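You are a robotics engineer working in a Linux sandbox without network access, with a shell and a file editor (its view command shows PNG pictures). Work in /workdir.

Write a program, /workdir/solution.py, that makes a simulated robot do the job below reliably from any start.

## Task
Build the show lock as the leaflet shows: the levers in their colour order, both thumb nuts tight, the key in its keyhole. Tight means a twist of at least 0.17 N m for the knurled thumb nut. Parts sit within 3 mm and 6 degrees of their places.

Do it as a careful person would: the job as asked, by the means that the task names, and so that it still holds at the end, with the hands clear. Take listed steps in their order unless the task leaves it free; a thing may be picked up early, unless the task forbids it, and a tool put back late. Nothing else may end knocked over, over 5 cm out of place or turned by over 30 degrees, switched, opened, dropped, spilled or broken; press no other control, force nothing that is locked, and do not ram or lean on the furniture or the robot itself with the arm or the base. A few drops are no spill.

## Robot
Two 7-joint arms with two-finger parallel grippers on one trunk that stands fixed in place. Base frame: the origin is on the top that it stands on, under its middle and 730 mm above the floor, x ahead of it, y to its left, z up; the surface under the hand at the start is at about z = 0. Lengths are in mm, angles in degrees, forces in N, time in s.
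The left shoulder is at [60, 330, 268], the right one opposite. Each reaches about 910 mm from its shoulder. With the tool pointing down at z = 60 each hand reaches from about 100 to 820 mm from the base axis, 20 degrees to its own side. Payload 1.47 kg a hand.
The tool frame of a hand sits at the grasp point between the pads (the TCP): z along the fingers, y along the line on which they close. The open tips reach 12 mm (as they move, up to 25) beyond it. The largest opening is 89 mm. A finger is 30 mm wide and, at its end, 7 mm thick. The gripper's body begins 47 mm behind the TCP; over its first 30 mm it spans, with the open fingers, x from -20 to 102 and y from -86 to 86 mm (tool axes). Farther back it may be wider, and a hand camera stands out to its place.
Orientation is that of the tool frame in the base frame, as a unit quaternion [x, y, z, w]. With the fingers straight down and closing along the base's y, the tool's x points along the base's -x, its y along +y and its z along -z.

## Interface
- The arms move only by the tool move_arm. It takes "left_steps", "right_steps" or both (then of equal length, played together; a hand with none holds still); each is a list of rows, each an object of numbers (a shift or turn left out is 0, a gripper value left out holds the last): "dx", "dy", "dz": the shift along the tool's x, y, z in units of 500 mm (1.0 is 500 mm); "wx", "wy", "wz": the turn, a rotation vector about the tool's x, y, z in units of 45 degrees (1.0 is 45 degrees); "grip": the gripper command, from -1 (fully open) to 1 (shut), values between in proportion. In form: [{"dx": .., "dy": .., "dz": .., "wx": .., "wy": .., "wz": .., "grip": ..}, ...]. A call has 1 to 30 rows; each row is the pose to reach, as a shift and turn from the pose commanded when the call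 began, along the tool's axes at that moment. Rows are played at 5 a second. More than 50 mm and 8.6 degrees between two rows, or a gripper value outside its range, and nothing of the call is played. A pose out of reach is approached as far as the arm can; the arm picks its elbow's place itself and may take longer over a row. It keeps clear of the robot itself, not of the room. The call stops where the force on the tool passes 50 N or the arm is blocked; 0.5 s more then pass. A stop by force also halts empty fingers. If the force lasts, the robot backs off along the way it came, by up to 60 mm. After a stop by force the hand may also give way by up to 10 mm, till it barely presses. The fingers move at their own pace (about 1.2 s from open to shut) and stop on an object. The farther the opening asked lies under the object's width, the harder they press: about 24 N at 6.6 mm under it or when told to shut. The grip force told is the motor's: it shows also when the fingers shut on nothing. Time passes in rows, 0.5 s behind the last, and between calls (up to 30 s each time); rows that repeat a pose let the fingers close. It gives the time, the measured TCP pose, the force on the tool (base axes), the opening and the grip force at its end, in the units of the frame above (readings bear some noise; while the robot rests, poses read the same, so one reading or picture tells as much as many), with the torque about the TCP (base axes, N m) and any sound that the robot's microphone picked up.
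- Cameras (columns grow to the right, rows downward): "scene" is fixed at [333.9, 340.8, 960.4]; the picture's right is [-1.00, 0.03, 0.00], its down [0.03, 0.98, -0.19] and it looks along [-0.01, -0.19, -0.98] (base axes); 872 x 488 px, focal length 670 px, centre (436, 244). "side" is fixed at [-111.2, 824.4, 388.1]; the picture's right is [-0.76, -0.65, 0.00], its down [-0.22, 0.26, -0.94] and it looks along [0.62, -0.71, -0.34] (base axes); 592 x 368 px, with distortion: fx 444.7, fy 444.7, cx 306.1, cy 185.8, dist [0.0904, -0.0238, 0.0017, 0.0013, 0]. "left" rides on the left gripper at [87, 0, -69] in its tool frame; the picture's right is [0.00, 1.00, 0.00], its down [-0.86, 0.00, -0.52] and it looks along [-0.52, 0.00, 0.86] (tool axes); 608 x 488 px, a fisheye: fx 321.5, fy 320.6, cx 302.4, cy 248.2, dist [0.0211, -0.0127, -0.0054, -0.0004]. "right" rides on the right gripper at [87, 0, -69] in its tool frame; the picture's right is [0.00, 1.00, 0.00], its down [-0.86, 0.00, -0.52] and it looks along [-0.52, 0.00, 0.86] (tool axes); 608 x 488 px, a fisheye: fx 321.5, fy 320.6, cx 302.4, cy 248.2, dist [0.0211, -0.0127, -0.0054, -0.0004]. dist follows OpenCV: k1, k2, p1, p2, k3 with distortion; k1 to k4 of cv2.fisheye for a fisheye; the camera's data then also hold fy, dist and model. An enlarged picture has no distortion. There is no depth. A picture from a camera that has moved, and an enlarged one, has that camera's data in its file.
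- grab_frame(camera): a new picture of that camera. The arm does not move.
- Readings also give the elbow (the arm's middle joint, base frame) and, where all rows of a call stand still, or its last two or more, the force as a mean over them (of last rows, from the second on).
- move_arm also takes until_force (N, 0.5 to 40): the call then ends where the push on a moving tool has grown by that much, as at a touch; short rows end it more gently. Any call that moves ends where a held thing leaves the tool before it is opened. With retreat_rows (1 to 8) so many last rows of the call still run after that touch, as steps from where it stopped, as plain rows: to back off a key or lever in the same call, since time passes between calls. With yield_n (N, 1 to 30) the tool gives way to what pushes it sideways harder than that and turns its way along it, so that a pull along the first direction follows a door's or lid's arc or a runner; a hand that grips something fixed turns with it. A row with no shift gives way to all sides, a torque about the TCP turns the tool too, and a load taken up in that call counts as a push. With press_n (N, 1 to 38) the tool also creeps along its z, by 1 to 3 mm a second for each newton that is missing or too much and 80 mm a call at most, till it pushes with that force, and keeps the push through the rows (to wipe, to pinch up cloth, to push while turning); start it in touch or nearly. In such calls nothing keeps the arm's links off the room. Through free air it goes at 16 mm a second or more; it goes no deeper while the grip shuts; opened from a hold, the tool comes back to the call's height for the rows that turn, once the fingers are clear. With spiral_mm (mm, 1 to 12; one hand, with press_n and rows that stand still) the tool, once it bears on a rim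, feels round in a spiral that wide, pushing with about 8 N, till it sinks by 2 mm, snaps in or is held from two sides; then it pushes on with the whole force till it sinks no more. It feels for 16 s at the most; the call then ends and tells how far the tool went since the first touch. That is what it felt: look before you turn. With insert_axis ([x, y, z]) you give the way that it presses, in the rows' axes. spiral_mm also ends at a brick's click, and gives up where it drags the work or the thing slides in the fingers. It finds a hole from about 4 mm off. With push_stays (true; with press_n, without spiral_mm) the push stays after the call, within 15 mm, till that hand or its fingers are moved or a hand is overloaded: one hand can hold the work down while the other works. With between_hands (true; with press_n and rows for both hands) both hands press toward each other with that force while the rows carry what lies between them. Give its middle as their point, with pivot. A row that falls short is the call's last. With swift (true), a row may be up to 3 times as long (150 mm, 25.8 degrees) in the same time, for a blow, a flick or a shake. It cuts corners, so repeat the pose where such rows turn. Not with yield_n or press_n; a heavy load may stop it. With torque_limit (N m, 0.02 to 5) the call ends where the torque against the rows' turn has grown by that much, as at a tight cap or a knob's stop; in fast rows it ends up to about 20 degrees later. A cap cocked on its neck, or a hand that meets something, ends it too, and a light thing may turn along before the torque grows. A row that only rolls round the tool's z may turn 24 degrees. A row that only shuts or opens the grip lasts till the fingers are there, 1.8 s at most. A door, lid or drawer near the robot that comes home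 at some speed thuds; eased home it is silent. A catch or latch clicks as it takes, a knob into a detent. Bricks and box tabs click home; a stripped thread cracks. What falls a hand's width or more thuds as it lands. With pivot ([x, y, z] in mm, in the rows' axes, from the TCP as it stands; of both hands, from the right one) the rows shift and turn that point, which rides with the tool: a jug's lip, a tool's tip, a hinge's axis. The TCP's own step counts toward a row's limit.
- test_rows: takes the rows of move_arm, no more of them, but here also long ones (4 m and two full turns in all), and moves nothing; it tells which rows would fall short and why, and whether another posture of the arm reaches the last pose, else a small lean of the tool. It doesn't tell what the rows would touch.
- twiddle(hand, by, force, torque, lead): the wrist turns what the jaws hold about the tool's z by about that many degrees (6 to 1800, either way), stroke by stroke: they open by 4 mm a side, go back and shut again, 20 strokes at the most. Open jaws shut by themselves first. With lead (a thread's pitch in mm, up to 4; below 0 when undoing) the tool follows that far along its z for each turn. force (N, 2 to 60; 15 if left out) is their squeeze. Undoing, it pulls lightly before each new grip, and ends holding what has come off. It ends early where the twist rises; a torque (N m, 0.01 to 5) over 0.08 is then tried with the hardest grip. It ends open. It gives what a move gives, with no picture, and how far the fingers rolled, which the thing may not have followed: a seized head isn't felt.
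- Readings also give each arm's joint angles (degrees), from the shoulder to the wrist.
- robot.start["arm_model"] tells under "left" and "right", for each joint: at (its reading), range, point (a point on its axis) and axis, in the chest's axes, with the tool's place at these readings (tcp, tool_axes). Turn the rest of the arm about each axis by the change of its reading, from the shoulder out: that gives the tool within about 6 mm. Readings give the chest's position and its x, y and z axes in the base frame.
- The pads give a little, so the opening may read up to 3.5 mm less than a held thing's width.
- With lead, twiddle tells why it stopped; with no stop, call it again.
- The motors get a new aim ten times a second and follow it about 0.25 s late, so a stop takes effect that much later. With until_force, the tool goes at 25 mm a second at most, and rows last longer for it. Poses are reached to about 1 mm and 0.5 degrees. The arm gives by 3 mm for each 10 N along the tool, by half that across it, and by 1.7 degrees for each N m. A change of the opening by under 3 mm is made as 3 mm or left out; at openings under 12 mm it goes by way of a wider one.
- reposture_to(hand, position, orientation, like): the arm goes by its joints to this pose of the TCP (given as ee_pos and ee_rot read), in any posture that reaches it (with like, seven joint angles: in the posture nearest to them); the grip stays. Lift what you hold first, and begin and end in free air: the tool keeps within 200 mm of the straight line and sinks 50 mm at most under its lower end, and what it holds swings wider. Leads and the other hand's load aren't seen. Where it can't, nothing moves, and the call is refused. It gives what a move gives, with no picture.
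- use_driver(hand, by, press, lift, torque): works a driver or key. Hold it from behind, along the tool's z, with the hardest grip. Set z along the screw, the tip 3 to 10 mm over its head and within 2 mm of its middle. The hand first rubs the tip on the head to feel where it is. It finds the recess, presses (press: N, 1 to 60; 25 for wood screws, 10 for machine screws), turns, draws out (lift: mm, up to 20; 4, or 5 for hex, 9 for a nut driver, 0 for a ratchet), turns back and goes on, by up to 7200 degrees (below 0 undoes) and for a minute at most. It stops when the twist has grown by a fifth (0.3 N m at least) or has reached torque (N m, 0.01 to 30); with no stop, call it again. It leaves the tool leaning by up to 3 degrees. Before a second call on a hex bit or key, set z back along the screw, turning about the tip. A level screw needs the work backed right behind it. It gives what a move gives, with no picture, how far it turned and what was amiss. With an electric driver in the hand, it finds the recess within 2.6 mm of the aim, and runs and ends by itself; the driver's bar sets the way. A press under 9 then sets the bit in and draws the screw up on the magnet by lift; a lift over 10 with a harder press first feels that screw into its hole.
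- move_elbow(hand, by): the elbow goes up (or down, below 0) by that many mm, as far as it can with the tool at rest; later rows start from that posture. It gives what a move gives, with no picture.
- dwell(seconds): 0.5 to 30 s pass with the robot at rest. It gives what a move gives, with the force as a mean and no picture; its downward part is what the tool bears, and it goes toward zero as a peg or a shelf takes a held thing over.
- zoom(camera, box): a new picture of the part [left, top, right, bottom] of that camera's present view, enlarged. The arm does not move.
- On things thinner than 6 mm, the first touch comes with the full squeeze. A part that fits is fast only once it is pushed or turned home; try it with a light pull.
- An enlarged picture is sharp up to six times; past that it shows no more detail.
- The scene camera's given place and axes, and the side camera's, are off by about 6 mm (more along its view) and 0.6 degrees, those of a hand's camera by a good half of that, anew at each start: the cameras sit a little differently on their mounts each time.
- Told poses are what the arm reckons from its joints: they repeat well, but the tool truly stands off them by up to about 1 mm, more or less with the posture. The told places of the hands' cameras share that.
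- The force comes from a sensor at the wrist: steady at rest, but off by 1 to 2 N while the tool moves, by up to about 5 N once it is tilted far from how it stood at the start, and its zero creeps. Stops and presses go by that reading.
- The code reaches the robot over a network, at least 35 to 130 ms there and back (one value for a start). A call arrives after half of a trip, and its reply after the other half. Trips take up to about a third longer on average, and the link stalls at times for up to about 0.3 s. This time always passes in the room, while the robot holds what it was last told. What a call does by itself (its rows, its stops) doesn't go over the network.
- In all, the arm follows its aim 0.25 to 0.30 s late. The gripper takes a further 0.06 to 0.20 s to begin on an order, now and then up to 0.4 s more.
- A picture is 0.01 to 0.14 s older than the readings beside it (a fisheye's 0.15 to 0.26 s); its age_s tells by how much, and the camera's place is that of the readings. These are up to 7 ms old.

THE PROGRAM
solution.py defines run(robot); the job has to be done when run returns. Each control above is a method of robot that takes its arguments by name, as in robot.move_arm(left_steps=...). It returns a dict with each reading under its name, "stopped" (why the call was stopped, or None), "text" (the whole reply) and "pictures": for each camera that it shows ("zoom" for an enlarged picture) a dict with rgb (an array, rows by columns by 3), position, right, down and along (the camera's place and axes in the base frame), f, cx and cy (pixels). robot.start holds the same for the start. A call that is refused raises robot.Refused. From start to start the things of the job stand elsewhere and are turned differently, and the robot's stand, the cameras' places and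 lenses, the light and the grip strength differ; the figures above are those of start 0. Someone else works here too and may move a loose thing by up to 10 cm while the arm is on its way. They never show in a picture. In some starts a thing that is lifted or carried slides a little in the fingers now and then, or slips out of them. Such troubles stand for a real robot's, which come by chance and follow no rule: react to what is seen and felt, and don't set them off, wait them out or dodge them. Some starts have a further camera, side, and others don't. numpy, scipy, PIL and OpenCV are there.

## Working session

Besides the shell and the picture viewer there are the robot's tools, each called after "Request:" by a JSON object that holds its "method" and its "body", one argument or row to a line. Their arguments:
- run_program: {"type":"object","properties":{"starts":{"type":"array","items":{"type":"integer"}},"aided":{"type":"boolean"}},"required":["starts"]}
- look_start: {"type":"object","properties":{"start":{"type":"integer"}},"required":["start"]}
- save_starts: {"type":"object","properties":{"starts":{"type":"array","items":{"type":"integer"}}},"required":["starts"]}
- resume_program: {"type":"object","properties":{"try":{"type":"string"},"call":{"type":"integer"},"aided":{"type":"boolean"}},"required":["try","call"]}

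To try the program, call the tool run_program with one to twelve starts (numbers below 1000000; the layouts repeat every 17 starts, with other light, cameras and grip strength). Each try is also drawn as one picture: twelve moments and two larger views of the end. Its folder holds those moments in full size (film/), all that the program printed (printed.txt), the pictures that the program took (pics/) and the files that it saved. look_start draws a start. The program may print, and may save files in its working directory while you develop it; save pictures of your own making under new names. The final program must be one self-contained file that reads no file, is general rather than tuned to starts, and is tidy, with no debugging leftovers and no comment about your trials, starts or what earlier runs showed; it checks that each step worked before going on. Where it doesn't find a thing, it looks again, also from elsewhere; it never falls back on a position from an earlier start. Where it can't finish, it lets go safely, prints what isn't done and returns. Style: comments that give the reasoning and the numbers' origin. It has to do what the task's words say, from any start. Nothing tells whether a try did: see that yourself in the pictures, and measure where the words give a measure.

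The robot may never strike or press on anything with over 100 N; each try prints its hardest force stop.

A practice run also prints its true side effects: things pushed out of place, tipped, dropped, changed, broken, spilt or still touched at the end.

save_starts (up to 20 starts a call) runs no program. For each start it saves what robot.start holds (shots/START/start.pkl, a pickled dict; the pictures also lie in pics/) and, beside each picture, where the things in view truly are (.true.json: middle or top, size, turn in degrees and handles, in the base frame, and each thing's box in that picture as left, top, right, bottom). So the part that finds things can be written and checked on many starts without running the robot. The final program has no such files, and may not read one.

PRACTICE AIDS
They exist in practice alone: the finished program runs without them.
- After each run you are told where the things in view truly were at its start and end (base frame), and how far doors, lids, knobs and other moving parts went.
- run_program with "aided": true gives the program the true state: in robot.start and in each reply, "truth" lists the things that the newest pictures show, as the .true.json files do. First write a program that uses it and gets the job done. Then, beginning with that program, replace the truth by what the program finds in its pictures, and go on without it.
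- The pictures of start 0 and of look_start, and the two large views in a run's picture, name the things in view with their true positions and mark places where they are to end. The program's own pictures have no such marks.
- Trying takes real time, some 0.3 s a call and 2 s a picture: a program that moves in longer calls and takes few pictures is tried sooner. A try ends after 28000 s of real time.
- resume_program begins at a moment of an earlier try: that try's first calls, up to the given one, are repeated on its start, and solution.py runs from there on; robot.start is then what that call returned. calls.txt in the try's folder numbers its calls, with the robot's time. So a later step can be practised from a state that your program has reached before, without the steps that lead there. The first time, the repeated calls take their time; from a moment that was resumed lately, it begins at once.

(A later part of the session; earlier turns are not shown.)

```bash
cd /workdir; cat src/00_head.py src/10_geometry.py src/20_shapes.py src/25_parts.py
```

```text
"""Builds the show lock as its leaflet shows.

The hand cameras do all the seeing. Each thing has an edge model; colour says where to look,
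and fitting the model to an enlarged picture says exactly where it is. The cameras are first
calibrated on the lock case. Before a part goes in, the part in the fingers and the case are
measured from the same spot, so that slips and the arm's own errors cancel. Every step is
checked by touch and by sight before the next begins.

Sizes were measured on close pictures of the parts, seats on the leaflet's view from above.
"""
from collections import namedtuple
from dataclasses import dataclass, field
from functools import cache, cached_property

import cv2
import numpy as np
from numpy.linalg import inv
from scipy.optimize import least_squares
from scipy.spatial import ConvexHull
from scipy.spatial.transform import Rotation


class Trouble(Exception):
    """A step did not work out; it may be worth another attempt."""


# ---------------------------------------------------------------------------------------
# Poses: 4 x 4 matrices, millimetres and degrees
# ---------------------------------------------------------------------------------------

def pose(x=0.0, y=0.0, z=0.0, yaw=0.0, pitch=0.0, roll=0.0):
    T = np.eye(4)
    T[:3, :3] = Rotation.from_euler("ZYX", [yaw, pitch, roll], degrees=True).as_matrix()
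    T[:3, 3] = x, y, z
    return T


def step(v):
    """The pose of a 6-vector: a shift and a rotation vector in degrees."""
    T = np.eye(4)
    T[:3, :3] = cv2.Rodrigues(np.radians(np.asarray(v[3:], float)))[0]
    T[:3, 3] = v[:3]
    return T


def between(A, B):
    """The 6-vector that leads from A to B, in A's axes."""
    D = inv(A) @ B
    return np.r_[D[:3, 3], Rotation.from_matrix(D[:3, :3]).as_rotvec(degrees=True)]


def apply(T, points):
    return np.asarray(points, float) @ T[:3, :3].T + T[:3, 3]


def unit(v):
    return v / (np.linalg.norm(v, axis=-1, keepdims=True) + 1e-12)


def raised(T, dz):
    return pose(z=dz) @ T


def yaw_of(T):
    return np.degrees(np.arctan2(T[1, 0], T[0, 0]))


def lean_of(T):
    """Angle between the pose's z axis and straight up."""
    return np.degrees(np.arccos(np.clip(T[2, 2], -1, 1)))


def wrap(angle, period=360.0):
    return (angle + period / 2) % period - period / 2


def downward(x, y, z, yaw, tilt=0.0):
    """Tool pointing down, its camera looking toward yaw; tilt swings the fingers that way."""
    return pose(x, y, z, yaw, pitch=180 - tilt)


# ---------------------------------------------------------------------------------------
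# Shapes: stacks of prisms, whose edges are matched with the pictures
# ---------------------------------------------------------------------------------------

def arc(x, y, r, a0=0.0, a1=360.0):
    a = np.radians(np.linspace(a0, a1, int(abs(a1 - a0) / 7.5) + 2))
    return np.c_[x + r * np.cos(a), y + r * np.sin(a)]


def rect(x0, x1, y0, y1, r=0.0):
    return np.vstack([arc(x1 - r, y0 + r, r, -90, 0), arc(x1 - r, y1 - r, r, 0, 90),
                      arc(x0 + r, y1 - r, r, 90, 180), arc(x0 + r, y0 + r, r, 180, 270)])


def outline(*pieces):
    return np.vstack(pieces).astype(float)


def keyhole(x, y, r, width, length):
    """A round hole with a slot that runs toward -y."""
    a = np.degrees(np.arcsin(width / 2 / r))
    return outline(arc(x, y, r, a - 90, 270 - a),
                   [x - width / 2, y - length], [x + width / 2, y - length])


def at_height(points, z):
    return np.c_[points, np.full(len(points), z)]


def rim_edges(line, z, spacing):
    """Rows of point, tangent, outward normal and 1, which marks an edge as sharp."""
    sides = np.roll(line, -1, 0) - line
    lengths = np.linalg.norm(sides, axis=1)
    ends = np.cumsum(lengths)
    count = max(12, int(ends[-1] / spacing))
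    s = (np.arange(count) + 0.5) * ends[-1] / count
    i = np.searchsorted(ends, s)
    t = sides[i] / lengths[i, None]
    xy = line[i] + t * (s - ends[i] + lengths[i])[:, None]
    return np.c_[at_height(xy, z), at_height(t, 0), at_height(t[:, ::-1] * [1, -1], 0), np.ones(count)]


def side_edges(line, z0, z1, spacing):
    """The same for lines up the sides; a blunt one shows only to an eye that grazes it."""
    line = line[np.linalg.norm(np.roll(line, -1, 0) - line, axis=1) > 1e-6]
    after = unit(np.roll(line, -1, 0) - line)
    before = np.roll(after, 1, 0)
    bend = np.linalg.norm(after - before, axis=1) / 2
    rest = np.c_[np.tile([0, 0, 1], (len(line), 1)),
                 at_height(unit(after + before)[:, ::-1] * [1, -1], 0), np.where(bend > 0.25, 1, bend)]
    return np.vstack([np.c_[at_height(line, z), rest] for z in np.arange(z0 + 0.5, z1, spacing)])


# Outlines run anticlockwise. edges names those that show well from above: top, foot, sides.
Prism = namedtuple("Prism", "outer z0 z1 holes edges frame", defaults=((), "top", np.eye(4)))


class Shape:
    CELL = 0.25

    def __init__(self, *prisms, spacing=1.0):
        self.prisms, self.spacing = prisms, spacing
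        self.blocks = [apply(p.frame, np.vstack([at_height(p.outer, p.z0), at_height(p.outer, p.z1)]))
                       for p in prisms]
        self.corners = np.vstack(self.blocks)
        self.low, self.high = self.corners.min(0), self.corners.max(0)
        self.centre = (self.low + self.high) / 2
        self.radius = np.linalg.norm(self.corners - self.centre, axis=1).max()
        self._sample_edges()
        self._fill_cells()

    def _sample_edges(self):
        found = [np.zeros((0, 13))]
        for p in self.prisms:
            holes = [h[::-1] for h in p.holes]
            rims = {"top": ([p.outer, *holes], p.z1), "foot": ([p.outer], p.z0), "under": (holes, p.z0)}
            rows = [rim_edges(line, z, self.spacing) for name, (lines, z) in rims.items()
                    if name in p.edges for line in lines]
            if "sides" in p.edges:
                rows.append(side_edges(p.outer, p.z0, p.z1, self.spacing))
            for r in rows:
                # A probe lies just off the surface; if it can be seen, so can its edge.
                probes, R = r[:, :3] + 0.45 * r[:, 6:9] + [0, 0, 0.1], p.frame[:3, :3].T
                found.append(np.c_[apply(p.frame, r[:, :3]), r[:, 3:6] @ R, r[:, 6:9] @ R,
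                                   apply(p.frame, probes), r[:, 9]])
        self.points, self.tangents, self.outward, self.probes, self.bend = np.split(
            np.vstack(found), (3, 6, 9, 12), axis=1)

    def _fill_cells(self):
        """For each cell of the plan: the heights between which there is material."""
        self.origin = self.low[:2] - 1
        width, height = ((self.high[:2] + 1 - self.origin) / self.CELL).astype(int) + 1
        self.bottom = np.full((height, width), np.inf, np.float32)
        self.top = np.full((height, width), -np.inf, np.float32)
        for p, block in zip(self.prisms, self.blocks):
            pieces = [(p.outer, p.holes, p.z0, p.z1)]
            if lean_of(p.frame) > 1:
                # A prism on its side is filled with thin upright ones, one for each of its sides.
                a, b = np.split(block, 2)
                pieces = [(q[:, :2], (), *sorted((q[0, 2], block[:, 2].mean())))
                          for q in np.stack([a, np.roll(a, 1, 0), np.roll(b, 1, 0), b], 1)]
            for outer, holes, z0, z1 in pieces:
                mask = np.zeros((height, width), np.uint8)
                for line, value in [(outer, 1)] + [(h, 0) for h in holes]:
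                    cells = np.round((line - self.origin) / self.CELL * 16).astype(np.int32)
                    cv2.fillPoly(mask, [cells], value, shift=4)
                self.bottom[mask > 0] = np.minimum(self.bottom[mask > 0], z0)
                self.top[mask > 0] = np.maximum(self.top[mask > 0], z1)

    @cached_property
    def whole(self):
        """The shape with all its edges, for when it is seen from the side or from below."""
        return Shape(*(p._replace(edges="top foot under sides") for p in self.prisms),
                     spacing=self.spacing)

    def contains(self, points):
        cells = np.round((points[..., :2] - self.origin) / self.CELL).astype(int)
        i = np.clip(cells[..., 1], 0, self.top.shape[0] - 1)
        j = np.clip(cells[..., 0], 0, self.top.shape[1] - 1)
        return (points[..., 2] > self.bottom[i, j]) & (points[..., 2] < self.top[i, j])

    def hides(self, points, eye):
        """Which points this shape hides from the eye (both in the shape's frame)."""
        rays = eye - points
        rays[np.abs(rays) < 1e-9] = 1e-9
        a, b = (self.low - points) / rays, (self.high - points) / rays
        enter = np.maximum(np.minimum(a, b).max(1), 0)
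        leave = np.minimum(np.maximum(a, b).min(1), 1)
        hidden = np.zeros(len(points), bool)
        hit = leave > enter
        t = enter[hit, None] + (leave - enter)[hit, None] * np.linspace(0.01, 0.99, 60)
        hidden[hit] = self.contains(points[hit, None] + t[..., None] * rays[hit, None]).any(1)
        return hidden

    def shows(self, eye):
        """Which of its own edge points the eye sees, and not end on."""
        rays = unit(eye - self.points)
        across = np.linalg.norm(np.cross(rays, self.tangents), axis=1)
        seen = (across > 0.3) & (np.abs((rays * self.outward).sum(1)) < 1.01 * across * self.bend[:, 0])
        seen[seen] = ~self.hides(self.probes[seen], eye)
        return seen

    @cached_property
    def balance(self):
        """Its centre of mass."""
        i, j = np.nonzero(self.top > self.bottom)
        middles = np.c_[self.origin + np.c_[j, i] * self.CELL, (self.top[i, j] + self.bottom[i, j]) / 2]
        return np.average(middles, 0, self.top[i, j] - self.bottom[i, j])

    @cached_property
    def hull(self):
        return ConvexHull(self.corners - self.balance).equations

    def settles(self, down):
        """Which of its directions ends up pointing down if it is let go with this one down.

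        It tips onto the face of its hull that lies under its centre of mass, again and again.
        """
        face = None
        while face != (face := np.argmin(self.hull[:, :3] @ down / self.hull[:, 3])):
            down = self.hull[face, :3]
        return down


# ---------------------------------------------------------------------------------------
# The lock. The case's frame: middle of its board on the table, x toward the notched wall
# ---------------------------------------------------------------------------------------

FLOOR, RIM, COVER_TOP, STUD_TOP = 22.7, 46.7, 50.75, 62.0
PIVOT, FOLLOWER_SEAT, KEYWAY = (-22, 2), (-45, 26), (2, -27)
STUDS = (-50, -32), (50, 19.5)


def case_shape():
    wall = outline([64, -9.6], [61.1, -9.6], arc(58.7, -40.7, 2.4, 0, -90),
                   arc(-58.7, -40.7, 2.4, -90, -180), arc(-58.7, 40.7, 2.4, 180, 90),
                   arc(58.7, 40.7, 2.4, 90, 0), arc(58.7, 40.7, 5.3, 0, 90),
                   arc(-58.7, 40.7, 5.3, 90, 180), arc(-58.7, -40.7, 5.3, 180, 270),
                   arc(58.7, -40.7, 5.3, 270, 360))
    fittings = [Prism(arc(*FOLLOWER_SEAT, 9.6), FLOOR, 26.2, [arc(*FOLLOWER_SEAT, 7.8)]),
                Prism(outline(arc(*KEYWAY, 10.4, -72, 252), arc(*KEYWAY, 8.1, 247, -67)),
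                      FLOOR, 26.7),
                Prism(arc(*PIVOT, 3), FLOOR, 44, edges=""),
                Prism(arc(*PIVOT, 1.85), FLOOR, 46.5)]
    fittings += [Prism(arc(4, y, 1.15), FLOOR, 32.9) for y in (27.4, 38.6)]
    for stud in STUDS:
        fittings += [Prism(arc(*stud, 4.7), FLOOR, 46.9),
                     Prism(arc(*stud, 3), FLOOR, STUD_TOP - 1.5, edges=""),
                     Prism(arc(*stud, 2), FLOOR, STUD_TOP)]
    return Shape(Prism(rect(-84.75, 84.75, -61.75, 61.75), 0, 19.05),
                 Prism(rect(-64, 64, -46, 46, 5.3), 19.05, FLOOR, edges="foot"),
                 Prism(wall, FLOOR, RIM), Prism(rect(61.1, 64, 13.6, 25.3), FLOOR, RIM),
                 *fittings, spacing=1.5)


CASE = case_shape()
LATCH = Shape(Prism(outline([-51, -5.8], [-46.2, -5.8], [-46.2, -2.85], [23.1, -2.85],
                            [23.1, 2.85], [-46.2, 2.85], [-46.2, 5.8], [-51, 5.8]), 0, 8),
              Prism(outline([23.1, -6.7], [51, -6.7], [51, -5.1], [41, 6.7], [23.1, 6.7]), 0, 20),
              spacing=0.7)
BOLT = Shape(Prism(outline([-56, -8], arc(-20, -10, 5, 156, 24), [18.5, -8], [18.5, 8], [-56, 8]),
                   0, 3.55, [rect(-47.5, -28.5, -3.5, 3.5, 3.49)]),
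             Prism(rect(18.5, 55.85, -10.8, 10.8), 0.6, 20.55, edges="top foot"),
             Prism(rect(-5, -0.9, -2.35, 2.35), 0, 21.5), spacing=0.8)
FOLLOWER = Shape(Prism(arc(0, 0, 6.7), 0, 9.3, edges="foot"),
                 Prism(outline(arc(0, 0, 9.5, -71.3, 71.3), arc(0, 11, 3.05, 0, 180),
                               arc(0, 0, 9.5, 108.7, 251.3), arc(0, -11, 3.05, 180, 360)),
                       9.3, 16.2, edges="top foot"),
                 Prism(arc(0, 0, 6.8), 16.2, 32, [rect(-4, 4, -4, 4)]), spacing=0.5)
SLEEVE = Shape(Prism(outline(arc(0, 0, 7.5, -72.1, 252.1), arc(0, 0, 3.85, 233, -53)), 0, 23,
                     edges="top foot"), spacing=0.4)
LEVER = Shape(Prism(outline(arc(-21, 0, 8.47, 110, 250), [-4.5, -15], arc(25.9, -11.9, 3.1, -90, 0),
                            arc(25.9, 11.9, 3.1, 0, 90), [-4.5, 15]), 0, 3,
                    [arc(-21, 0, 3.48), rect(4.5, 11.45, -9.15, 5.65),
                     rect(16.5, 23.45, -9.15, 5.65)]), spacing=0.7)
COLLAR = Shape(Prism(arc(0, 0, 7.5), 0.4, 4.6, [arc(0, 0, 3.45)], "top foot"), spacing=0.4)
COVER = Shape(Prism(rect(-64, 64, -46, 46, 5.15), 0, 3.95,
                    [arc(*FOLLOWER_SEAT, 7.8), keyhole(*KEYWAY, 4.2, 5.1, 12.55),
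                     *(arc(*stud, 3.72) for stud in STUDS)], "top foot"),
              Prism(arc(-4, 10, 7), 3.95, 18.6, edges=""),
              Prism(arc(-4, 10, 8.47), 18.6, 22.05, edges="top foot"))
NUT = Shape(Prism(arc(0, 0, 7), 0, 4, [arc(0, 0, 3.15)], ""),
            Prism(arc(0, 0, 11.5), 4, 13, [arc(0, 0, 3.15)]), spacing=0.5)
KEY = Shape(Prism(arc(0, 0, 3), 0, 53, edges="foot sides"),
            Prism(rect(-1.2, 1.2, -11.7, -2), 6, 17.5, edges=""),
            Prism(arc(0, 0, 12.9), -2, 2, [arc(0, 0, 6)], "top foot under sides",
                  pose(z=64.5, pitch=90)), spacing=0.6)

# What the parts wait on: the key in a block, each lever on a rib of the rack.
BLOCK = Shape(Prism(rect(-22, 22, -22, 22, 3.2), 0, 30, [keyhole(0, 3.85, 3.6, 3.65, 12.35)]),
              spacing=0.8)
KEY_IN_BLOCK = pose(0, 4.1, 6, roll=2)
RIB = Shape(Prism(rect(-42, 42, -30, 30), 0, 10), Prism(rect(-27, 27, -7, 7), 10, 18))
```

```bash
cd /workdir; cat src/30_vision.py src/40_arm.py
```

```text
# ---------------------------------------------------------------------------------------
# Pictures: projecting, searching for a shape, fitting it
# ---------------------------------------------------------------------------------------

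class View:
    """One picture and its camera; fix is the camera's true pose in the frame of its told one."""

    def __init__(self, picture, fix=np.eye(4), blockers=()):
        self.picture = picture
        self.told = np.eye(4)
        axes = np.array([picture[k] for k in ("right", "down", "along")]).T
        self.told[:3, :3] = Rotation.from_matrix(axes).as_matrix()
        self.told[:3, 3] = picture["position"]
        self.pose = self.told @ fix
        self.blockers = list(blockers)
        self.image = cv2.GaussianBlur(picture["rgb"].astype(np.float32), (0, 0), 0.8)

    @property
    def eye(self):
        return self.pose[:3, 3]

    def project(self, points):
        p = self.picture
        x, y, z = np.moveaxis((points - self.eye) @ self.pose[:3, :3], -1, 0)
        if p.get("model") == "fisheye":
            r = np.hypot(x, y) + 1e-9
            angle = np.arctan2(r, z)
            scale = angle * np.polyval(np.r_[p["dist"][::-1], 1], angle ** 2) / r
        else:
            scale = 1 / np.maximum(z, 1e-3)
        return np.stack([p["cx"] + p["f"] * scale * x,
                         p["cy"] + p.get("fy", p["f"]) * scale * y], -1)

    def covers(self, uv, margin=4):
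        height, width = self.image.shape[:2]
        return ((uv > margin) & (uv < [width - margin, height - margin])).all(-1)

    def colours(self, uv):
        """Colours at an (n, m, 2) array of picture coordinates; pixel centres lie at halves."""
        return cv2.remap(self.image, (uv - 0.5).astype(np.float32), None, cv2.INTER_LINEAR,
                         borderMode=cv2.BORDER_REPLICATE)

    def shows(self, shape, T, others=()):
        """Which of the shape's edge points are in the picture and not hidden."""
        probes = apply(T, shape.probes)
        seen = shape.shows(apply(inv(T), self.eye)) & self.covers(self.project(probes))
        for other, U in [*others, *self.blockers]:
            seen[seen] = ~other.hides(apply(inv(U), probes[seen]), apply(inv(U), self.eye))
        return seen

    def model(self, shape, T):
        """The shape with the edges that are of use from this side."""
        return shape if unit(apply(inv(T), self.eye) - shape.centre)[2] > 0.55 else shape.whole


def find_edges(view, points, tangents, reach):
    """Looks across each expected edge, reach mm to either side, for the real one.

    Returns the picture's normals (in mm per pixel) and how far off each edge is (mm, or nan).
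    """
    uv = view.project(points)
    along = unit(view.project(points + 0.1 * tangents) - uv)
    across = along[:, ::-1] * [1, -1]
    mm = np.linalg.norm(points - view.eye, axis=1, keepdims=True) / view.picture["f"]
    span = max(reach / np.median(mm), 2.5)
    offsets = np.arange(-int(span) - 2, int(span) + 3)
    line = uv[:, None] + offsets[:, None] * across[:, None]
    profile = sum(view.colours(line + k * along[:, None]) for k in (-2, 0, 2)) / 3
    slope = np.linalg.norm(profile[:, 2:] - profile[:, :-2], axis=2) / 2
    left, middle, right = slope[:, :-2], slope[:, 1:-1], slope[:, 2:]
    # 2.5 grey levels a pixel stand clear of the grain; nearness counts for more than strength.
    peaks = (middle >= left) & (middle > right) & (middle > 2.5)
    merit = peaks * np.sqrt(middle) * np.exp(-(offsets[2:-2] / span) ** 2)
    k = merit.argmax(1)
    a, b, c = (s[np.arange(len(k)), k] for s in (left, middle, right))
    offset = offsets[2:-2][k] + (a - c) / np.minimum(2 * (a - 2 * b + c), -1e-6)
    return across * mm, np.where(peaks.any(1), offset * mm[:, 0], np.nan)


Fit = namedtuple("Fit", "pose score")


def fit(shape, T, view, freedom, reach=2.5, others=(), axes=None):
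    """Moves the shape from pose T until its edges lie on those of the picture.

    freedom is how far (mm, degrees) it may plausibly be from T, along and about axes, which
    ride on the shape and are level unless given. The score is the share of its visible edge
    that is found within 0.3 mm or 1.3 pixels.
    """
    axes = inv(T) @ pose(*apply(T, shape.centre)) if axes is None else axes
    start, stiffness = T @ axes, np.diag(1 / np.square(freedom))
    nudges = [axes @ step(0.01 * e) @ inv(axes) for e in np.eye(6)]
    for n, span in enumerate(np.r_[np.geomspace(reach, 0.5, 7), 0.5, 0.5]):
        if n % 4 == 0:
            seen = view.shows(shape, T, others)
        if seen.sum() < 20:
            return Fit(T, 0.0)
        local = shape.points[seen]
        points = apply(T, local)
        normals, miss = find_edges(view, points, shape.tangents[seen] @ T[:3, :3].T, span)
        found, uv = np.isfinite(miss), view.project(points)
        J = 100 * np.stack([((view.project(apply(T @ d, local)) - uv) * normals).sum(1)
                            for d in nudges], 1)
        J, miss, move = J[found], miss[found], np.zeros(6)
        strayed = between(start, T @ axes)
        for _ in range(4):
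            # Neighbouring points err alike, so each counts as a measurement good to 0.4 mm.
            weight = 1 / (1 + ((miss - J @ move) / (0.35 * span)) ** 2) ** 2 / 0.4 ** 2
            move = np.linalg.solve((J.T * weight) @ J + stiffness,
                                   (J.T * weight) @ miss - stiffness @ strayed)
        T = T @ axes @ step(move) @ inv(axes)
    limit = np.maximum(0.3, 1.3 * np.linalg.norm(normals[found], axis=1))
    return Fit(T, (np.abs(miss - J @ move) < limit).sum() / len(found))


def best_fit(shape, starts, *arguments, **options):
    return max((fit(shape, T, *arguments, **options) for T in starts), key=lambda f: f.score)


def plan_grid(x, y, z, half_x, half_y, cell):
    gx, gy = np.meshgrid(np.arange(-half_x, half_x, cell), np.arange(-half_y, half_y, cell))
    return np.stack([gx + x, gy + y, np.full_like(gx, z)], -1)


def search(shape, view, poses, spread, best=5):
    """Slides each of the poses (all about one spot) up to spread mm in x and y over the picture.

    The picture is flattened onto the plane of the shape's edges, where a shift of the shape is
    a shift of its image. Edge directions are compared as doubled angles, so that it does not
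    matter which side is the brighter. Returns the best few distinct poses.
    """
    cell = np.clip(shape.radius / 70, 0.3, 1.0)
    spot = np.median(apply(poses[0], shape.points), axis=0)
    spot[:2] = apply(poses[0], shape.centre)[:2]

    def flatten(points):
        rays = points - view.eye
        return (view.eye + rays * ((spot[2] - view.eye[2]) / rays[:, 2:]) - spot) @ [1, 1j, 0]

    drawings = []
    for T in poses:
        seen = shape.shows(apply(inv(T), view.eye))
        at = flatten(apply(T, shape.points[seen]))
        along = flatten(apply(T, shape.points[seen] + 0.1 * shape.tangents[seen])) - at
        drawings.append((at, -along ** 2 / np.abs(along) / np.abs(along).sum()))
    half = max(np.abs(at).max() for at, _ in drawings) + 2
    uv = view.project(plan_grid(*spot, half + spread, half + spread, cell))
    flat = cv2.GaussianBlur(view.colours(uv), (0, 0), 0.8)
    g = cv2.Sobel(flat, cv2.CV_32F, 1, 0) / 8 + 1j * cv2.Sobel(flat, cv2.CV_32F, 0, 1) / 8
    edges = (g ** 2).sum(2) / ((np.abs(g) ** 2).sum(2) + 4.0 ** 2) * view.covers(uv)
    edges = cv2.GaussianBlur(np.dstack([edges.real, edges.imag]).astype(np.float32), (0, 0), 1.2)
    results = []
    for T, (at, weight) in zip(poses, drawings):
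        template = np.zeros((int(2 * half / cell),) * 2 + (2,), np.float32)
        rows, columns = np.round((np.array([at.imag, at.real]) + half) / cell).astype(int)
        np.add.at(template, (rows, columns), np.c_[weight.real, weight.imag])
        _, value, _, (dx, dy) = cv2.minMaxLoc(cv2.matchTemplate(edges, template, cv2.TM_CCORR))
        results.append((value, pose(dx * cell - spread, dy * cell - spread) @ T))
    chosen = []
    for _, T in sorted(results, key=lambda r: -r[0]):
        if len(chosen) < best and all(np.abs(between(T, U)).max() > 5 for U in chosen):
            chosen.append(T)
    return chosen


# ---------------------------------------------------------------------------------------
# An arm with its gripper and camera
# ---------------------------------------------------------------------------------------

OPEN = 88.7
CARRY = 165.0       # TCP height at which any held part passes over the key, the tallest thing
ELBOW_ROOM = 240.0  # from this distance to its shoulder on, a hand can take any twist


def tip_reach(gap):
    """How far the finger tips reach beyond the TCP (felt on the table at these openings)."""
    return np.interp(gap, [0, 13, 22, 31, 40, 53, 67, OPEN],
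                     [24.8, 25.5, 25.4, 25.0, 24.4, 22.8, 19.8, 12.0])


def finger_shape(gap):
    """Both fingers in the tool's frame: a plate, and a narrower backing that ends short of it.

    They are drawn 0.7 mm too thick, because edges that sink into the soft pads mislead.
    """
    tip, y = tip_reach(gap), gap / 2
    return Shape(*(Prism(rect(-half, half, *sorted((side * near, side * far))), tip - 60, end, (), "")
                   for side in (1, -1)
                   for half, near, far, end in ((15.5, y - 0.7, y + 7.5, tip + 0.5),
                                                (8.5, y + 7, y + 14, tip - 6))))


@cache
def hand_points(gap):
    """Points on the hand's outside, in the tool's frame, for keeping it clear of things."""
    tip, y = tip_reach(gap), gap / 2
    half = [(x, y + out, tip - up) for x in (-15, -7, 0, 7, 15) for out in (0, 7) for up in (0, 15)]
    half += [(x, y + 13, tip - 7) for x in (-8, 0, 8)]
    half += [(x, y + out, tip - up) for x in (-14, 14) for out, up in ((0, 39), (14, 40))]
    half += [(0, y + 30, tip - 55), (0, y + 47, tip - 66)]
    half += [(x, b, z) for b in (0, 25, 48) for x, z in ((-20, -47), (24, -47))]
    half += [(x, b, z) for b in (0, 22) for x, z in ((-56, -76), (-56, -116), (68, -72),
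                                                     (87, -57), (105, -66), (105, -100))]
    half += [(r * np.cos(a), r * np.sin(a), z) for a in np.linspace(0, np.pi, 5)
             for r, z in ((45, -130), (45, -190), (55, -250), (55, -310))]
    return np.vstack([half, np.multiply(half, [1, -1, 1])])


def eased(length, stride):
    """Shares of a way, row by row: speeding up and slowing down, no row longer than stride."""
    n = int(1.5 * length / stride) + 2
    u = np.arange(1, n + 1) / n
    return u * u * (3 - 2 * u)


class Arm:
    def __init__(self, robot, side, readings):
        self.robot, self.side, self.readings = robot, side, readings
        self.sign = 1 if side == "left" else -1
        self.shoulder = np.add(robot.start["arm_model"][side]["point"][0],
                               robot.start["chest position"])
        self.lens = robot.start["pictures"][side]
        self.mount = inv(self.pose) @ View(self.lens).told
        self.fix, self.calibrated = np.eye(4), False

    # --- readings

    def call(self, name, **arguments):
        reply = getattr(self.robot, name)(**arguments)
        self.readings.update({k: v for k, v in reply.items() if k.startswith(("left_", "right_"))})
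        return reply

    @property
    def pose(self):
        T = np.eye(4)
        T[:3, :3] = Rotation.from_quat(self.readings[self.side + "_ee_rot"]).as_matrix()
        T[:3, 3] = self.readings[self.side + "_ee_pos"]
        return T

    @property
    def gap(self):
        return self.readings[self.side + "_finger_gap"]

    @property
    def joints(self):
        return self.readings[self.side + "_joint angles"]

    # --- plain moves

    def rows(self, poses):
        rows, start, last = [], self.pose, np.zeros(3)
        for T in poses:
            v = between(start, T)
            other_way = v[3:] * (1 - 360 / (np.linalg.norm(v[3:]) + 1e-9))
            last = min(v[3:], other_way, key=lambda w: np.linalg.norm(w - last))
            rows.append(dict(zip(("dx", "dy", "dz", "wx", "wy", "wz"),
                                 np.r_[v[:3] / 500, last / 45].tolist())))
        return {self.side + "_steps": rows}

    def play(self, poses, **options):
        """Runs through the poses; returns why it was stopped, if it was."""
        for i in range(0, len(poses), 30):
            stopped = self.call("move_arm", **self.rows(poses[i:i + 30]), **options)["stopped"]
            if stopped:
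                return stopped
        return None

    def line(self, target, stride=30.0, start=None):
        start = self.pose if start is None else start
        v = between(start, target)
        length = max(np.linalg.norm(v[:3]), np.linalg.norm(v[3:]) * stride / 6)
        return [start @ step(v * s) for s in eased(length, stride)]

    def run(self, poses):
        stopped = self.play(poses)
        if stopped:
            raise Trouble(f"the {self.side} arm was stopped: {stopped}")

    def move(self, target, stride=30.0):
        self.run(self.line(target, stride) + [target] * 2)

    def settle(self, target):
        """The motors' aim comes in steps of 1 mm and 0.46 degrees; this finds the nearest."""
        if np.abs(between(self.pose, target)).max() > 2:
            self.move(target, 12)
        for _ in range(4):
            shift, turn = (target - self.pose)[:3, 3], between(self.pose, target)[3:]
            shift *= np.abs(shift) > 0.55
            turn *= np.abs(turn) > 0.33
            if not shift.any() and not turn.any():
                return
            self.run([pose(*shift) @ self.pose @ step(np.r_[0, 0, 0, turn])] * 3)

    def feel(self, target, force=4.0, stride=2.0):
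        """Goes straight to the target but stops at a touch; returns the way that is left."""
        start = self.pose
        v = between(start, target)
        n = int(np.linalg.norm(v[:3]) / stride) + 1
        self.play([start @ step(v * k / n) for k in range(1, n + 1)] + [target], until_force=force)
        return between(self.pose, target)[:3] @ v[:3] / (np.linalg.norm(v[:3]) + 1e-9)

    def set_gap(self, gap):
        grip = float(np.clip(1 - 2 * gap / OPEN, -1, 1))
        self.call("move_arm", **{self.side + "_steps": [{"grip": grip}] * 2})

    # --- longer ways

    def polar(self, T):
        """Bearing and distance from the shoulder, height, the wrist's twist, and its lean."""
        dx, dy = T[:2, 3] - self.shoulder[:2]
        bearing, yaw = np.degrees(np.arctan2(dy, dx)), yaw_of(T) + 180
        lean = between(downward(*T[:3, 3], yaw), T)[3:]
        return np.r_[bearing, np.hypot(dx, dy), T[2, 3], wrap(yaw - bearing - 180), lean]

    def from_polar(self, p):
        a = np.radians(p[0])
        x, y = self.shoulder[:2] + p[1] * np.array([np.cos(a), np.sin(a)])
        return downward(x, y, p[2], p[3] + p[0] + 180) @ step(np.r_[0, 0, 0, p[4:]])

    def way(self, goal):
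        """Up, round the shoulder and down. The wrist never twists through its end stop."""
        a, b = self.polar(self.pose), self.polar(goal)
        joint = self.sign * self.joints[6]
        a[3] = joint + wrap(a[3] - joint)
        corners = [a, *(np.maximum(p, np.r_[-999, ELBOW_ROOM, CARRY, [-999] * 4]) for p in (a, b)), b]
        poses = []
        for p, q in zip(corners, corners[1:]):
            d = q - p
            turn = np.linalg.norm(np.r_[d[0] + d[3], d[4:]]) + np.linalg.norm(d[4:]) / 2
            length = max(np.linalg.norm([np.radians(d[0]) * max(p[1], q[1]), d[1], d[2]]), 5 * turn)
            if length > 0.5:
                poses += [self.from_polar(p + d * s) for s in eased(length, 38)]
        return poses + [goal]

    def reaches(self, goal, *then):
        poses = self.way(goal)
        keep = np.unique(np.linspace(0, len(poses) - 1, 30 - len(then)).round().astype(int))
        try:
            reply = self.robot.test_rows(**self.rows([poses[i] for i in keep] + list(then)))
        except self.robot.Refused:
            return False
        return "every row is in reach" in reply["text"]

    def travel(self, goal):
        self.run(self.way(goal) + [goal])

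    def unwind(self):
        """Long ways can wind the shoulder's joints against each other, toward their stops."""
        if abs(self.joints[2]) > 70:
            bearing, _, _, twist = self.polar(self.pose)[:4]
            twist = np.clip(twist, -120, 120)
            T = self.from_polar([bearing, 370, 300, twist, 0, 0, 0])
            self.travel(T)
            self.call("reposture_to", hand=self.side, position=T[:3, 3].tolist(),
                      orientation=Rotation.from_matrix(T[:3, :3]).as_quat().tolist(),
                      like=[float(-self.sign * bearing), -20, 0, 120, 0, 75,
                            float(self.sign * twist)])

    def strain(self, T):
        """A rough measure of how awkward a pose is; infinite if it is not worth testing."""
        wrist = np.linalg.norm(apply(T, [0, 0, -300])[:2] - self.shoulder[:2])
        if not 150 < wrist < 735:
            return np.inf
        twist = abs(self.polar(T)[3])
        return (max(0, ELBOW_ROOM - wrist) / 10 + max(0, wrist - 650) / 12
                + max(0, twist - 140) / 10 + twist / 300)

    # --- seeing

    def aiming_at(self, point, distance, twist, tilt):
        """The tool pose at which the camera looks straight at the point."""
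        T = downward(0, 0, 0, self.polar(pose(*point))[0] + 180 + twist, tilt)
        camera = T @ self.mount
        return pose(*(point - apply(camera, [0, 0, distance]))) @ T

    def rest(self):
        """A picture is up to 0.26 s older than its pose, so the arm has to stand still first."""
        self.call("dwell", seconds=0.5)

    def view(self, picture):
        return View(picture, self.fix, [(finger_shape(self.gap), self.pose)])

    def look(self):
        return self.view(self.call("grab_frame", camera=self.side)["pictures"][self.side])

    def look_closely(self, points, margin):
        """An enlarged picture that just holds the points, with a margin (mm) round them."""
        lens = View(self.lens)
        lens.pose = self.pose @ self.mount @ self.fix
        height, width = lens.image.shape[:2]
        uv = np.clip(lens.project(points), 0, [width, height])
        margin *= self.lens["f"] / np.linalg.norm(points.mean(0) - lens.eye)
        half = np.clip(np.ptp(uv, axis=0).max() / 2 + margin, width / 12, height / 2)
        middle = np.clip((uv.min(0) + uv.max(0)) / 2, half, [width - half, height - half])
        box = np.r_[middle - half, middle + half].tolist()
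        return self.view(self.call("zoom", camera=self.side, box=box)["pictures"]["zoom"])
```

```bash
cd /workdir; cat src/35_colour.py src/45_job.py src/50_table.py
```

```text
# ---------------------------------------------------------------------------------------
# Colours, which say where to look
# ---------------------------------------------------------------------------------------

# Ranges of hue (degrees), saturation and brightness, once the mat is scaled to MAT.
MAT = np.array([96.0, 122.0, 99.0])
COLOURS = {
    "mat": ((85, 175), (0.11, 0.34), (45, 165)),
    "red": ((-15, 11), (0.45, 1), (90, 999)),
    "copper": ((11, 29), (0.5, 1), (90, 999)),
    "wood": ((20, 38), (0.28, 0.62), (95, 999)),
    "brass": ((37, 62), (0.42, 1), (75, 999)),
    "green": ((100, 160), (0.35, 1), (80, 999)),
    "blue": ((195, 240), (0.3, 1), (80, 999)),
    "purple": ((255, 310), (0.25, 1), (80, 999)),
    "steel": ((-30, 330), (0, 0.17), (125, 999)),
    "black": ((-30, 330), (0, 0.35), (0, 88)),
}


def mat_colour(rgb):
    """The mat is the one big greenish area; it tells the light and the camera's colour cast."""
    r, g, b = np.moveaxis(rgb.astype(float), -1, 0)
    return np.median(rgb[(g > 1.1 * r) & (g > 1.05 * b) & (g > 40)], axis=0)


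def coloured(rgb, mat, name):
    hsv = cv2.cvtColor((rgb * (MAT / mat)).astype(np.float32), cv2.COLOR_RGB2HSV)
    hsv[..., 0] = (hsv[..., 0] + 30) % 360 - 30
    low, high = np.transpose(COLOURS[name])
    return ((hsv >= low) & (hsv <= high)).all(-1)


# ---------------------------------------------------------------------------------------
# The job: which parts, in what order, where they go and how they are held
# ---------------------------------------------------------------------------------------

# pose is the tool's in the part's frame; a grip that is not direct only serves to bring the
# part to a better place on the table.
Grip = namedtuple("Grip", "pose width direct")
ALL_ROUND = range(0, 360, 20)


def grips(x, y, tip, width, yaws, direct=True, tilts=()):
    """Grips with the finger tips at (x, y, tip): upright, and tilted for tight corners."""
    reach = tip_reach(width)
    found = [Grip(downward(x, y, tip + reach, yaw), width, direct) for yaw in yaws]
    for tilt in tilts:
        # The pads' lower corner goes as low as the tips would, and they hold 7.5 mm above it.
        inset = 7.5 / (np.sin(np.radians(abs(tilt))) + np.cos(np.radians(tilt)))
        shift = pose(x=np.sign(tilt) * (inset - 15), z=inset - reach)
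        found += [Grip(downward(x, y, tip + 7.5, yaw, tilt) @ shift, width, False) for yaw in yaws]
    return found


@dataclass(eq=False)
class Part:
    name: str
    shape: Shape
    colour: str
    patch: tuple           # least and greatest area of that colour, seen from above
    period: int = 360      # it is the same after this turn; 0 if it is round
    rests: tuple = (0,)    # heights at which it may lie
    seat: np.ndarray = None  # its place in the case
    entry: float = 0.0     # height of its underside just above what it has to go into or over
    grips: list = field(default_factory=list)
    pose: np.ndarray = None  # on the table, or in the case once it is seated
    seated: bool = False

    @property
    def turns(self):
        return range(0, 360, self.period) if self.period else ALL_ROUND


def parts_in_order():
    tilts = (20, 30, 40, -30, -45)
    parts = [
        # No finger fits between latch and wall, so it is held where its head sticks out.
        Part("latch bar", LATCH, "steel", (300, 1800), seat=pose(25, 33, FLOOR), entry=RIM + 3,
             grips=grips(43, 0, 3, 13.4, [0]) + grips(33, 0, 2, 13.4, [0, 180], False, tilts)
             + grips(37, -3, 10, 27.9, [90, 270], False, tilts)),
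        # The pivot stands at the very end of the bolt's slot; 0.3 mm inward gives it room.
        Part("bolt", BOLT, "brass", (1300, 4000), seat=pose(21.7, 2, FLOOR), entry=RIM + 3,
             grips=grips(37.25, 0, 7, 37.5, [90, 270], True, tilts)
             + grips(35, 0, 2, 21.6, [0, 180], False, tilts)),
        # Holding the sleeve 3 mm off centre keeps the fingers from the wall.
        Part("sleeve", SLEEVE, "copper", (50, 600), seat=pose(*KEYWAY, FLOOR), entry=FLOOR + 7,
             grips=grips(0, 3, 13, 15, [90, 270], True, tilts)),
        Part("follower", FOLLOWER, "brass", (130, 900), 180, seat=pose(*FOLLOWER_SEAT, FLOOR),
             entry=FLOOR + 7, grips=grips(0, 0, 25.3, 13.6, ALL_ROUND)
             + grips(0, 0, 18, 13.6, ALL_ROUND, False, tilts))]
    # Levers are held at the window end, where the fingers miss the sleeve.
    for layer, name in enumerate(("red", "blue", "gold", "green", "purple")):
        parts.append(Part(name + " lever", LEVER, name.replace("gold", "brass"), (700, 2200),
                          rests=(18, 0), seat=pose(-1, 2, FLOOR + 3.55 + 3 * layer), entry=RIM + 3,
                          grips=grips(27, 0, -1.5, 30, [0, 180])))
    parts += [
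        Part("collar", COLLAR, "steel", (40, 330), 0, (18, 0), pose(*PIVOT, FLOOR + 18.55), RIM + 3,
             grips(0, 0, 0.8, 15, ALL_ROUND)),
        Part("cover", COVER, "black", (130, 750), rests=(18, 9, 0), seat=pose(0, 0, RIM + 0.1),
             entry=STUD_TOP + 3, grips=grips(-4, 10, 8, 17, [0, 180]))]
    parts += [Part("nut", NUT, "brass", (250, 750), 0, seat=pose(*stud, RIM + 4.05),
                   entry=STUD_TOP + 3, grips=grips(0, 0, 2, 23, ALL_ROUND, True, tilts))
              for stud in STUDS]
    return parts + [Part("key", KEY, "wood", (1200, 3800), seat=pose(*KEYWAY, FLOOR),
                         entry=RIM + 8, grips=grips(0, 0, 57, 4, [90, 270]))]


# ---------------------------------------------------------------------------------------
# The table from above: where the hand has room
# ---------------------------------------------------------------------------------------

class TableMap:
    CELL = 2.0

    def __init__(self, feet):
        self.grid = plan_grid(330, 150, 0, 430, 610, self.CELL)
        self.free = np.zeros(self.grid.shape[:2], bool)
        self.whiteness = np.zeros(self.free.shape, np.int16)
        self.feet = feet

    def add(self, view):
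        """Wherever one picture shows the mat, nothing stands; paper is white in most of them."""
        uv = view.project(self.grid)
        rays = self.grid - view.eye
        good = view.covers(uv) & (np.hypot(rays[..., 0], rays[..., 1]) < -1.3 * rays[..., 2])
        good &= ~finger_shadow(view, uv)
        rgb, mat = view.colours(uv), mat_colour(view.image)
        self.free |= opened(coloured(rgb, mat, "mat") & good, 4)
        self.whiteness += good * (2 * coloured(rgb, mat, "steel") - 1)

    def cells(self, points):
        return np.round((points[..., :2] - self.grid[0, 0, :2]) / self.CELL).astype(np.int32)

    def explain(self, shape, T):
        """What the pictures showed here is a known thing, which is drawn wherever it now is."""
        mask = np.zeros(self.free.shape, np.uint8)
        cv2.fillConvexPoly(mask, cv2.convexHull(self.cells(apply(T, shape.corners))), 1)
        mask = cv2.dilate(mask, disc(9)) > 0
        self.whiteness[mask] = 0
        if T[2, 3] < 5:
            self.free |= mask

    def room(self, things, clutter):
        """Returns a function: by how many mm (up to 16) do these points miss everything?

        clutter is the height assumed for whatever is neither mat nor known. White paper beyond
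        the parts is a leaflet, which rises 1.6 mm for each mm, up to 270 mm.
        """
        white = opened((self.whiteness > 0) & ~self.free & (self.grid[..., 0] > 450), 3)
        paper = np.cumsum(cv2.dilate(white.astype(np.uint8), np.ones((21, 1))), axis=1) > 0
        slope = np.minimum(1.6 * self.CELL * np.cumsum(paper, axis=1), 270)
        heights = (np.maximum(slope, clutter) * ~self.free).astype(np.float32)
        for centre, radius in self.feet:
            heights[np.linalg.norm(self.grid[..., :2] - centre, axis=2) < radius] = 999
        for shape, T in things:
            for p in shape.prisms:
                top = apply(T, np.c_[p["outer"], np.full(len(p["outer"]), p["z1"])])
                layer = cv2.fillPoly(np.zeros_like(heights), [self.cells(top)], top[:, 2].max())
                heights = np.maximum(heights, layer)
        margins = np.array([0, 2, 4, 6, 10, 16])
        layers = np.array([cv2.dilate(heights, disc(m + 1)) for m in margins])

        def room(points):
            j, i = np.clip(self.cells(points), 0, np.array(heights.shape[::-1]) - 1).T
            clear = (np.maximum(points[:, 2], 0.1) > layers[:, i, j]).all(1)
            return margins[clear].max(initial=-1)
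        return room


def disc(size):
    return cv2.getStructuringElement(cv2.MORPH_ELLIPSE, (int(size), int(size)))


def opened(mask, size):
    return cv2.morphologyEx(mask.astype(np.uint8), cv2.MORPH_OPEN, np.ones((size, size))) > 0


def patches(view, part):
    """Places where the picture shows about as much of the part's colour as the part has."""
    cell, half = 1.2, 0.8 * view.eye[2]
    height = part.rests[0] + (30 if part.shape in (CASE, KEY) else 0.6 * part.shape.high[2])
    grid = plan_grid(*view.eye[:2], height, half, half, cell)
    uv = view.project(grid)
    seen = view.covers(uv) & (np.linalg.norm(grid[..., :2] - view.eye[:2], axis=2) < half)
    seen &= ~finger_shadow(view, uv)
    rgb, mat = view.colours(uv), mat_colour(view.image)
    ground = coloured(rgb, mat, "mat")
    wood = coloured(rgb, mat, "wood")
    mask = opened(coloured(rgb, mat, part.colour) & ~ground & seen, 2).astype(np.uint8)
    mask = cv2.morphologyEx(mask, cv2.MORPH_CLOSE, disc(7 if part.shape is LATCH else 3))
    _, labels, stats, centres = cv2.connectedComponentsWithStats(mask)
    cut = set(labels[cv2.dilate((~seen).astype(np.uint8), disc(5)) > 0])
    found = []
    for label, (_, _, width, depth, count) in enumerate(stats):
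        compact = max(width, depth) * cell < 2 * part.shape.radius + part.shape.high[2] + 4
        if label not in cut and compact and part.patch[0] < count * cell ** 2 < part.patch[1]:
            spot = grid[0, 0] + np.r_[centres[label] * cell, 0]
            near = (np.linalg.norm(grid - spot, axis=2) < part.shape.radius + 25) & seen
            # Things lie on the mat or on wooden rests; the leaflet's pictures do not.
            if (ground | wood * (len(part.rests) > 1))[near].mean() > 0.3:
                found.append(spot)
    return sorted(found, key=lambda spot: np.linalg.norm(spot - view.eye))


def finger_shadow(view, uv):
    mask = np.zeros(view.image.shape[:2], np.uint8)
    for shape, T in view.blockers:
        for side in (shape.corners[:, 1] > 0, shape.corners[:, 1] < 0):
            corners = view.project(apply(T, shape.corners[side])).astype(np.int32)
            cv2.fillConvexPoly(mask, cv2.convexHull(corners), 1)
    return cv2.remap(cv2.dilate(mask, disc(9)), uv.astype(np.float32), None, cv2.INTER_NEAREST) > 0


def recognise(part, view, spot):
    """Tries the part at every turn and resting height about the spot where its colour is."""
    shape = BLOCK if part.shape is KEY else part.shape
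    mark = {CASE: (0, 0, 30), BLOCK: (0, 0, 30), COVER: (-4, 10, 16), LATCH: (10, 0, 12),
            BOLT: (6, 0, 12)}.get(shape, (0, 0, 0.6 * shape.high[2]))
    leans = [(0, 0)]
    yaws = np.arange(0, part.period, np.clip(150 / shape.radius, 2.5, 10)) if part.period else [0]
    fits = []
    for rest in part.rests:
        if shape is COVER:
            # It may have slid half off its rest.
            leans = [(12, 0), (-12, 0), (0, 14), (0, -14)] if rest == 9 else [(0, 0)]
        ray = spot - view.eye
        at = pose(*(view.eye + ray * (rest + mark[2] - view.eye[2]) / ray[2]))
        poses = [at @ pose(0, 0, 0, yaw, *lean) @ inv(pose(*mark)) for yaw in yaws for lean in leans]
        starts = search(shape, view, poses, 6 + 0.15 * shape.radius, 4)
        fits.append(best_fit(shape, starts, [view], lying_freedom(shape)))
    return max(fits, key=lambda f: f.score)


def lying_freedom(shape):
    if shape is COVER:
        return 9, 9, 9, 9, 9, 9
    return 9, 9, (5 if shape is CASE else 0.5), 0.3, 0.3, 9
```

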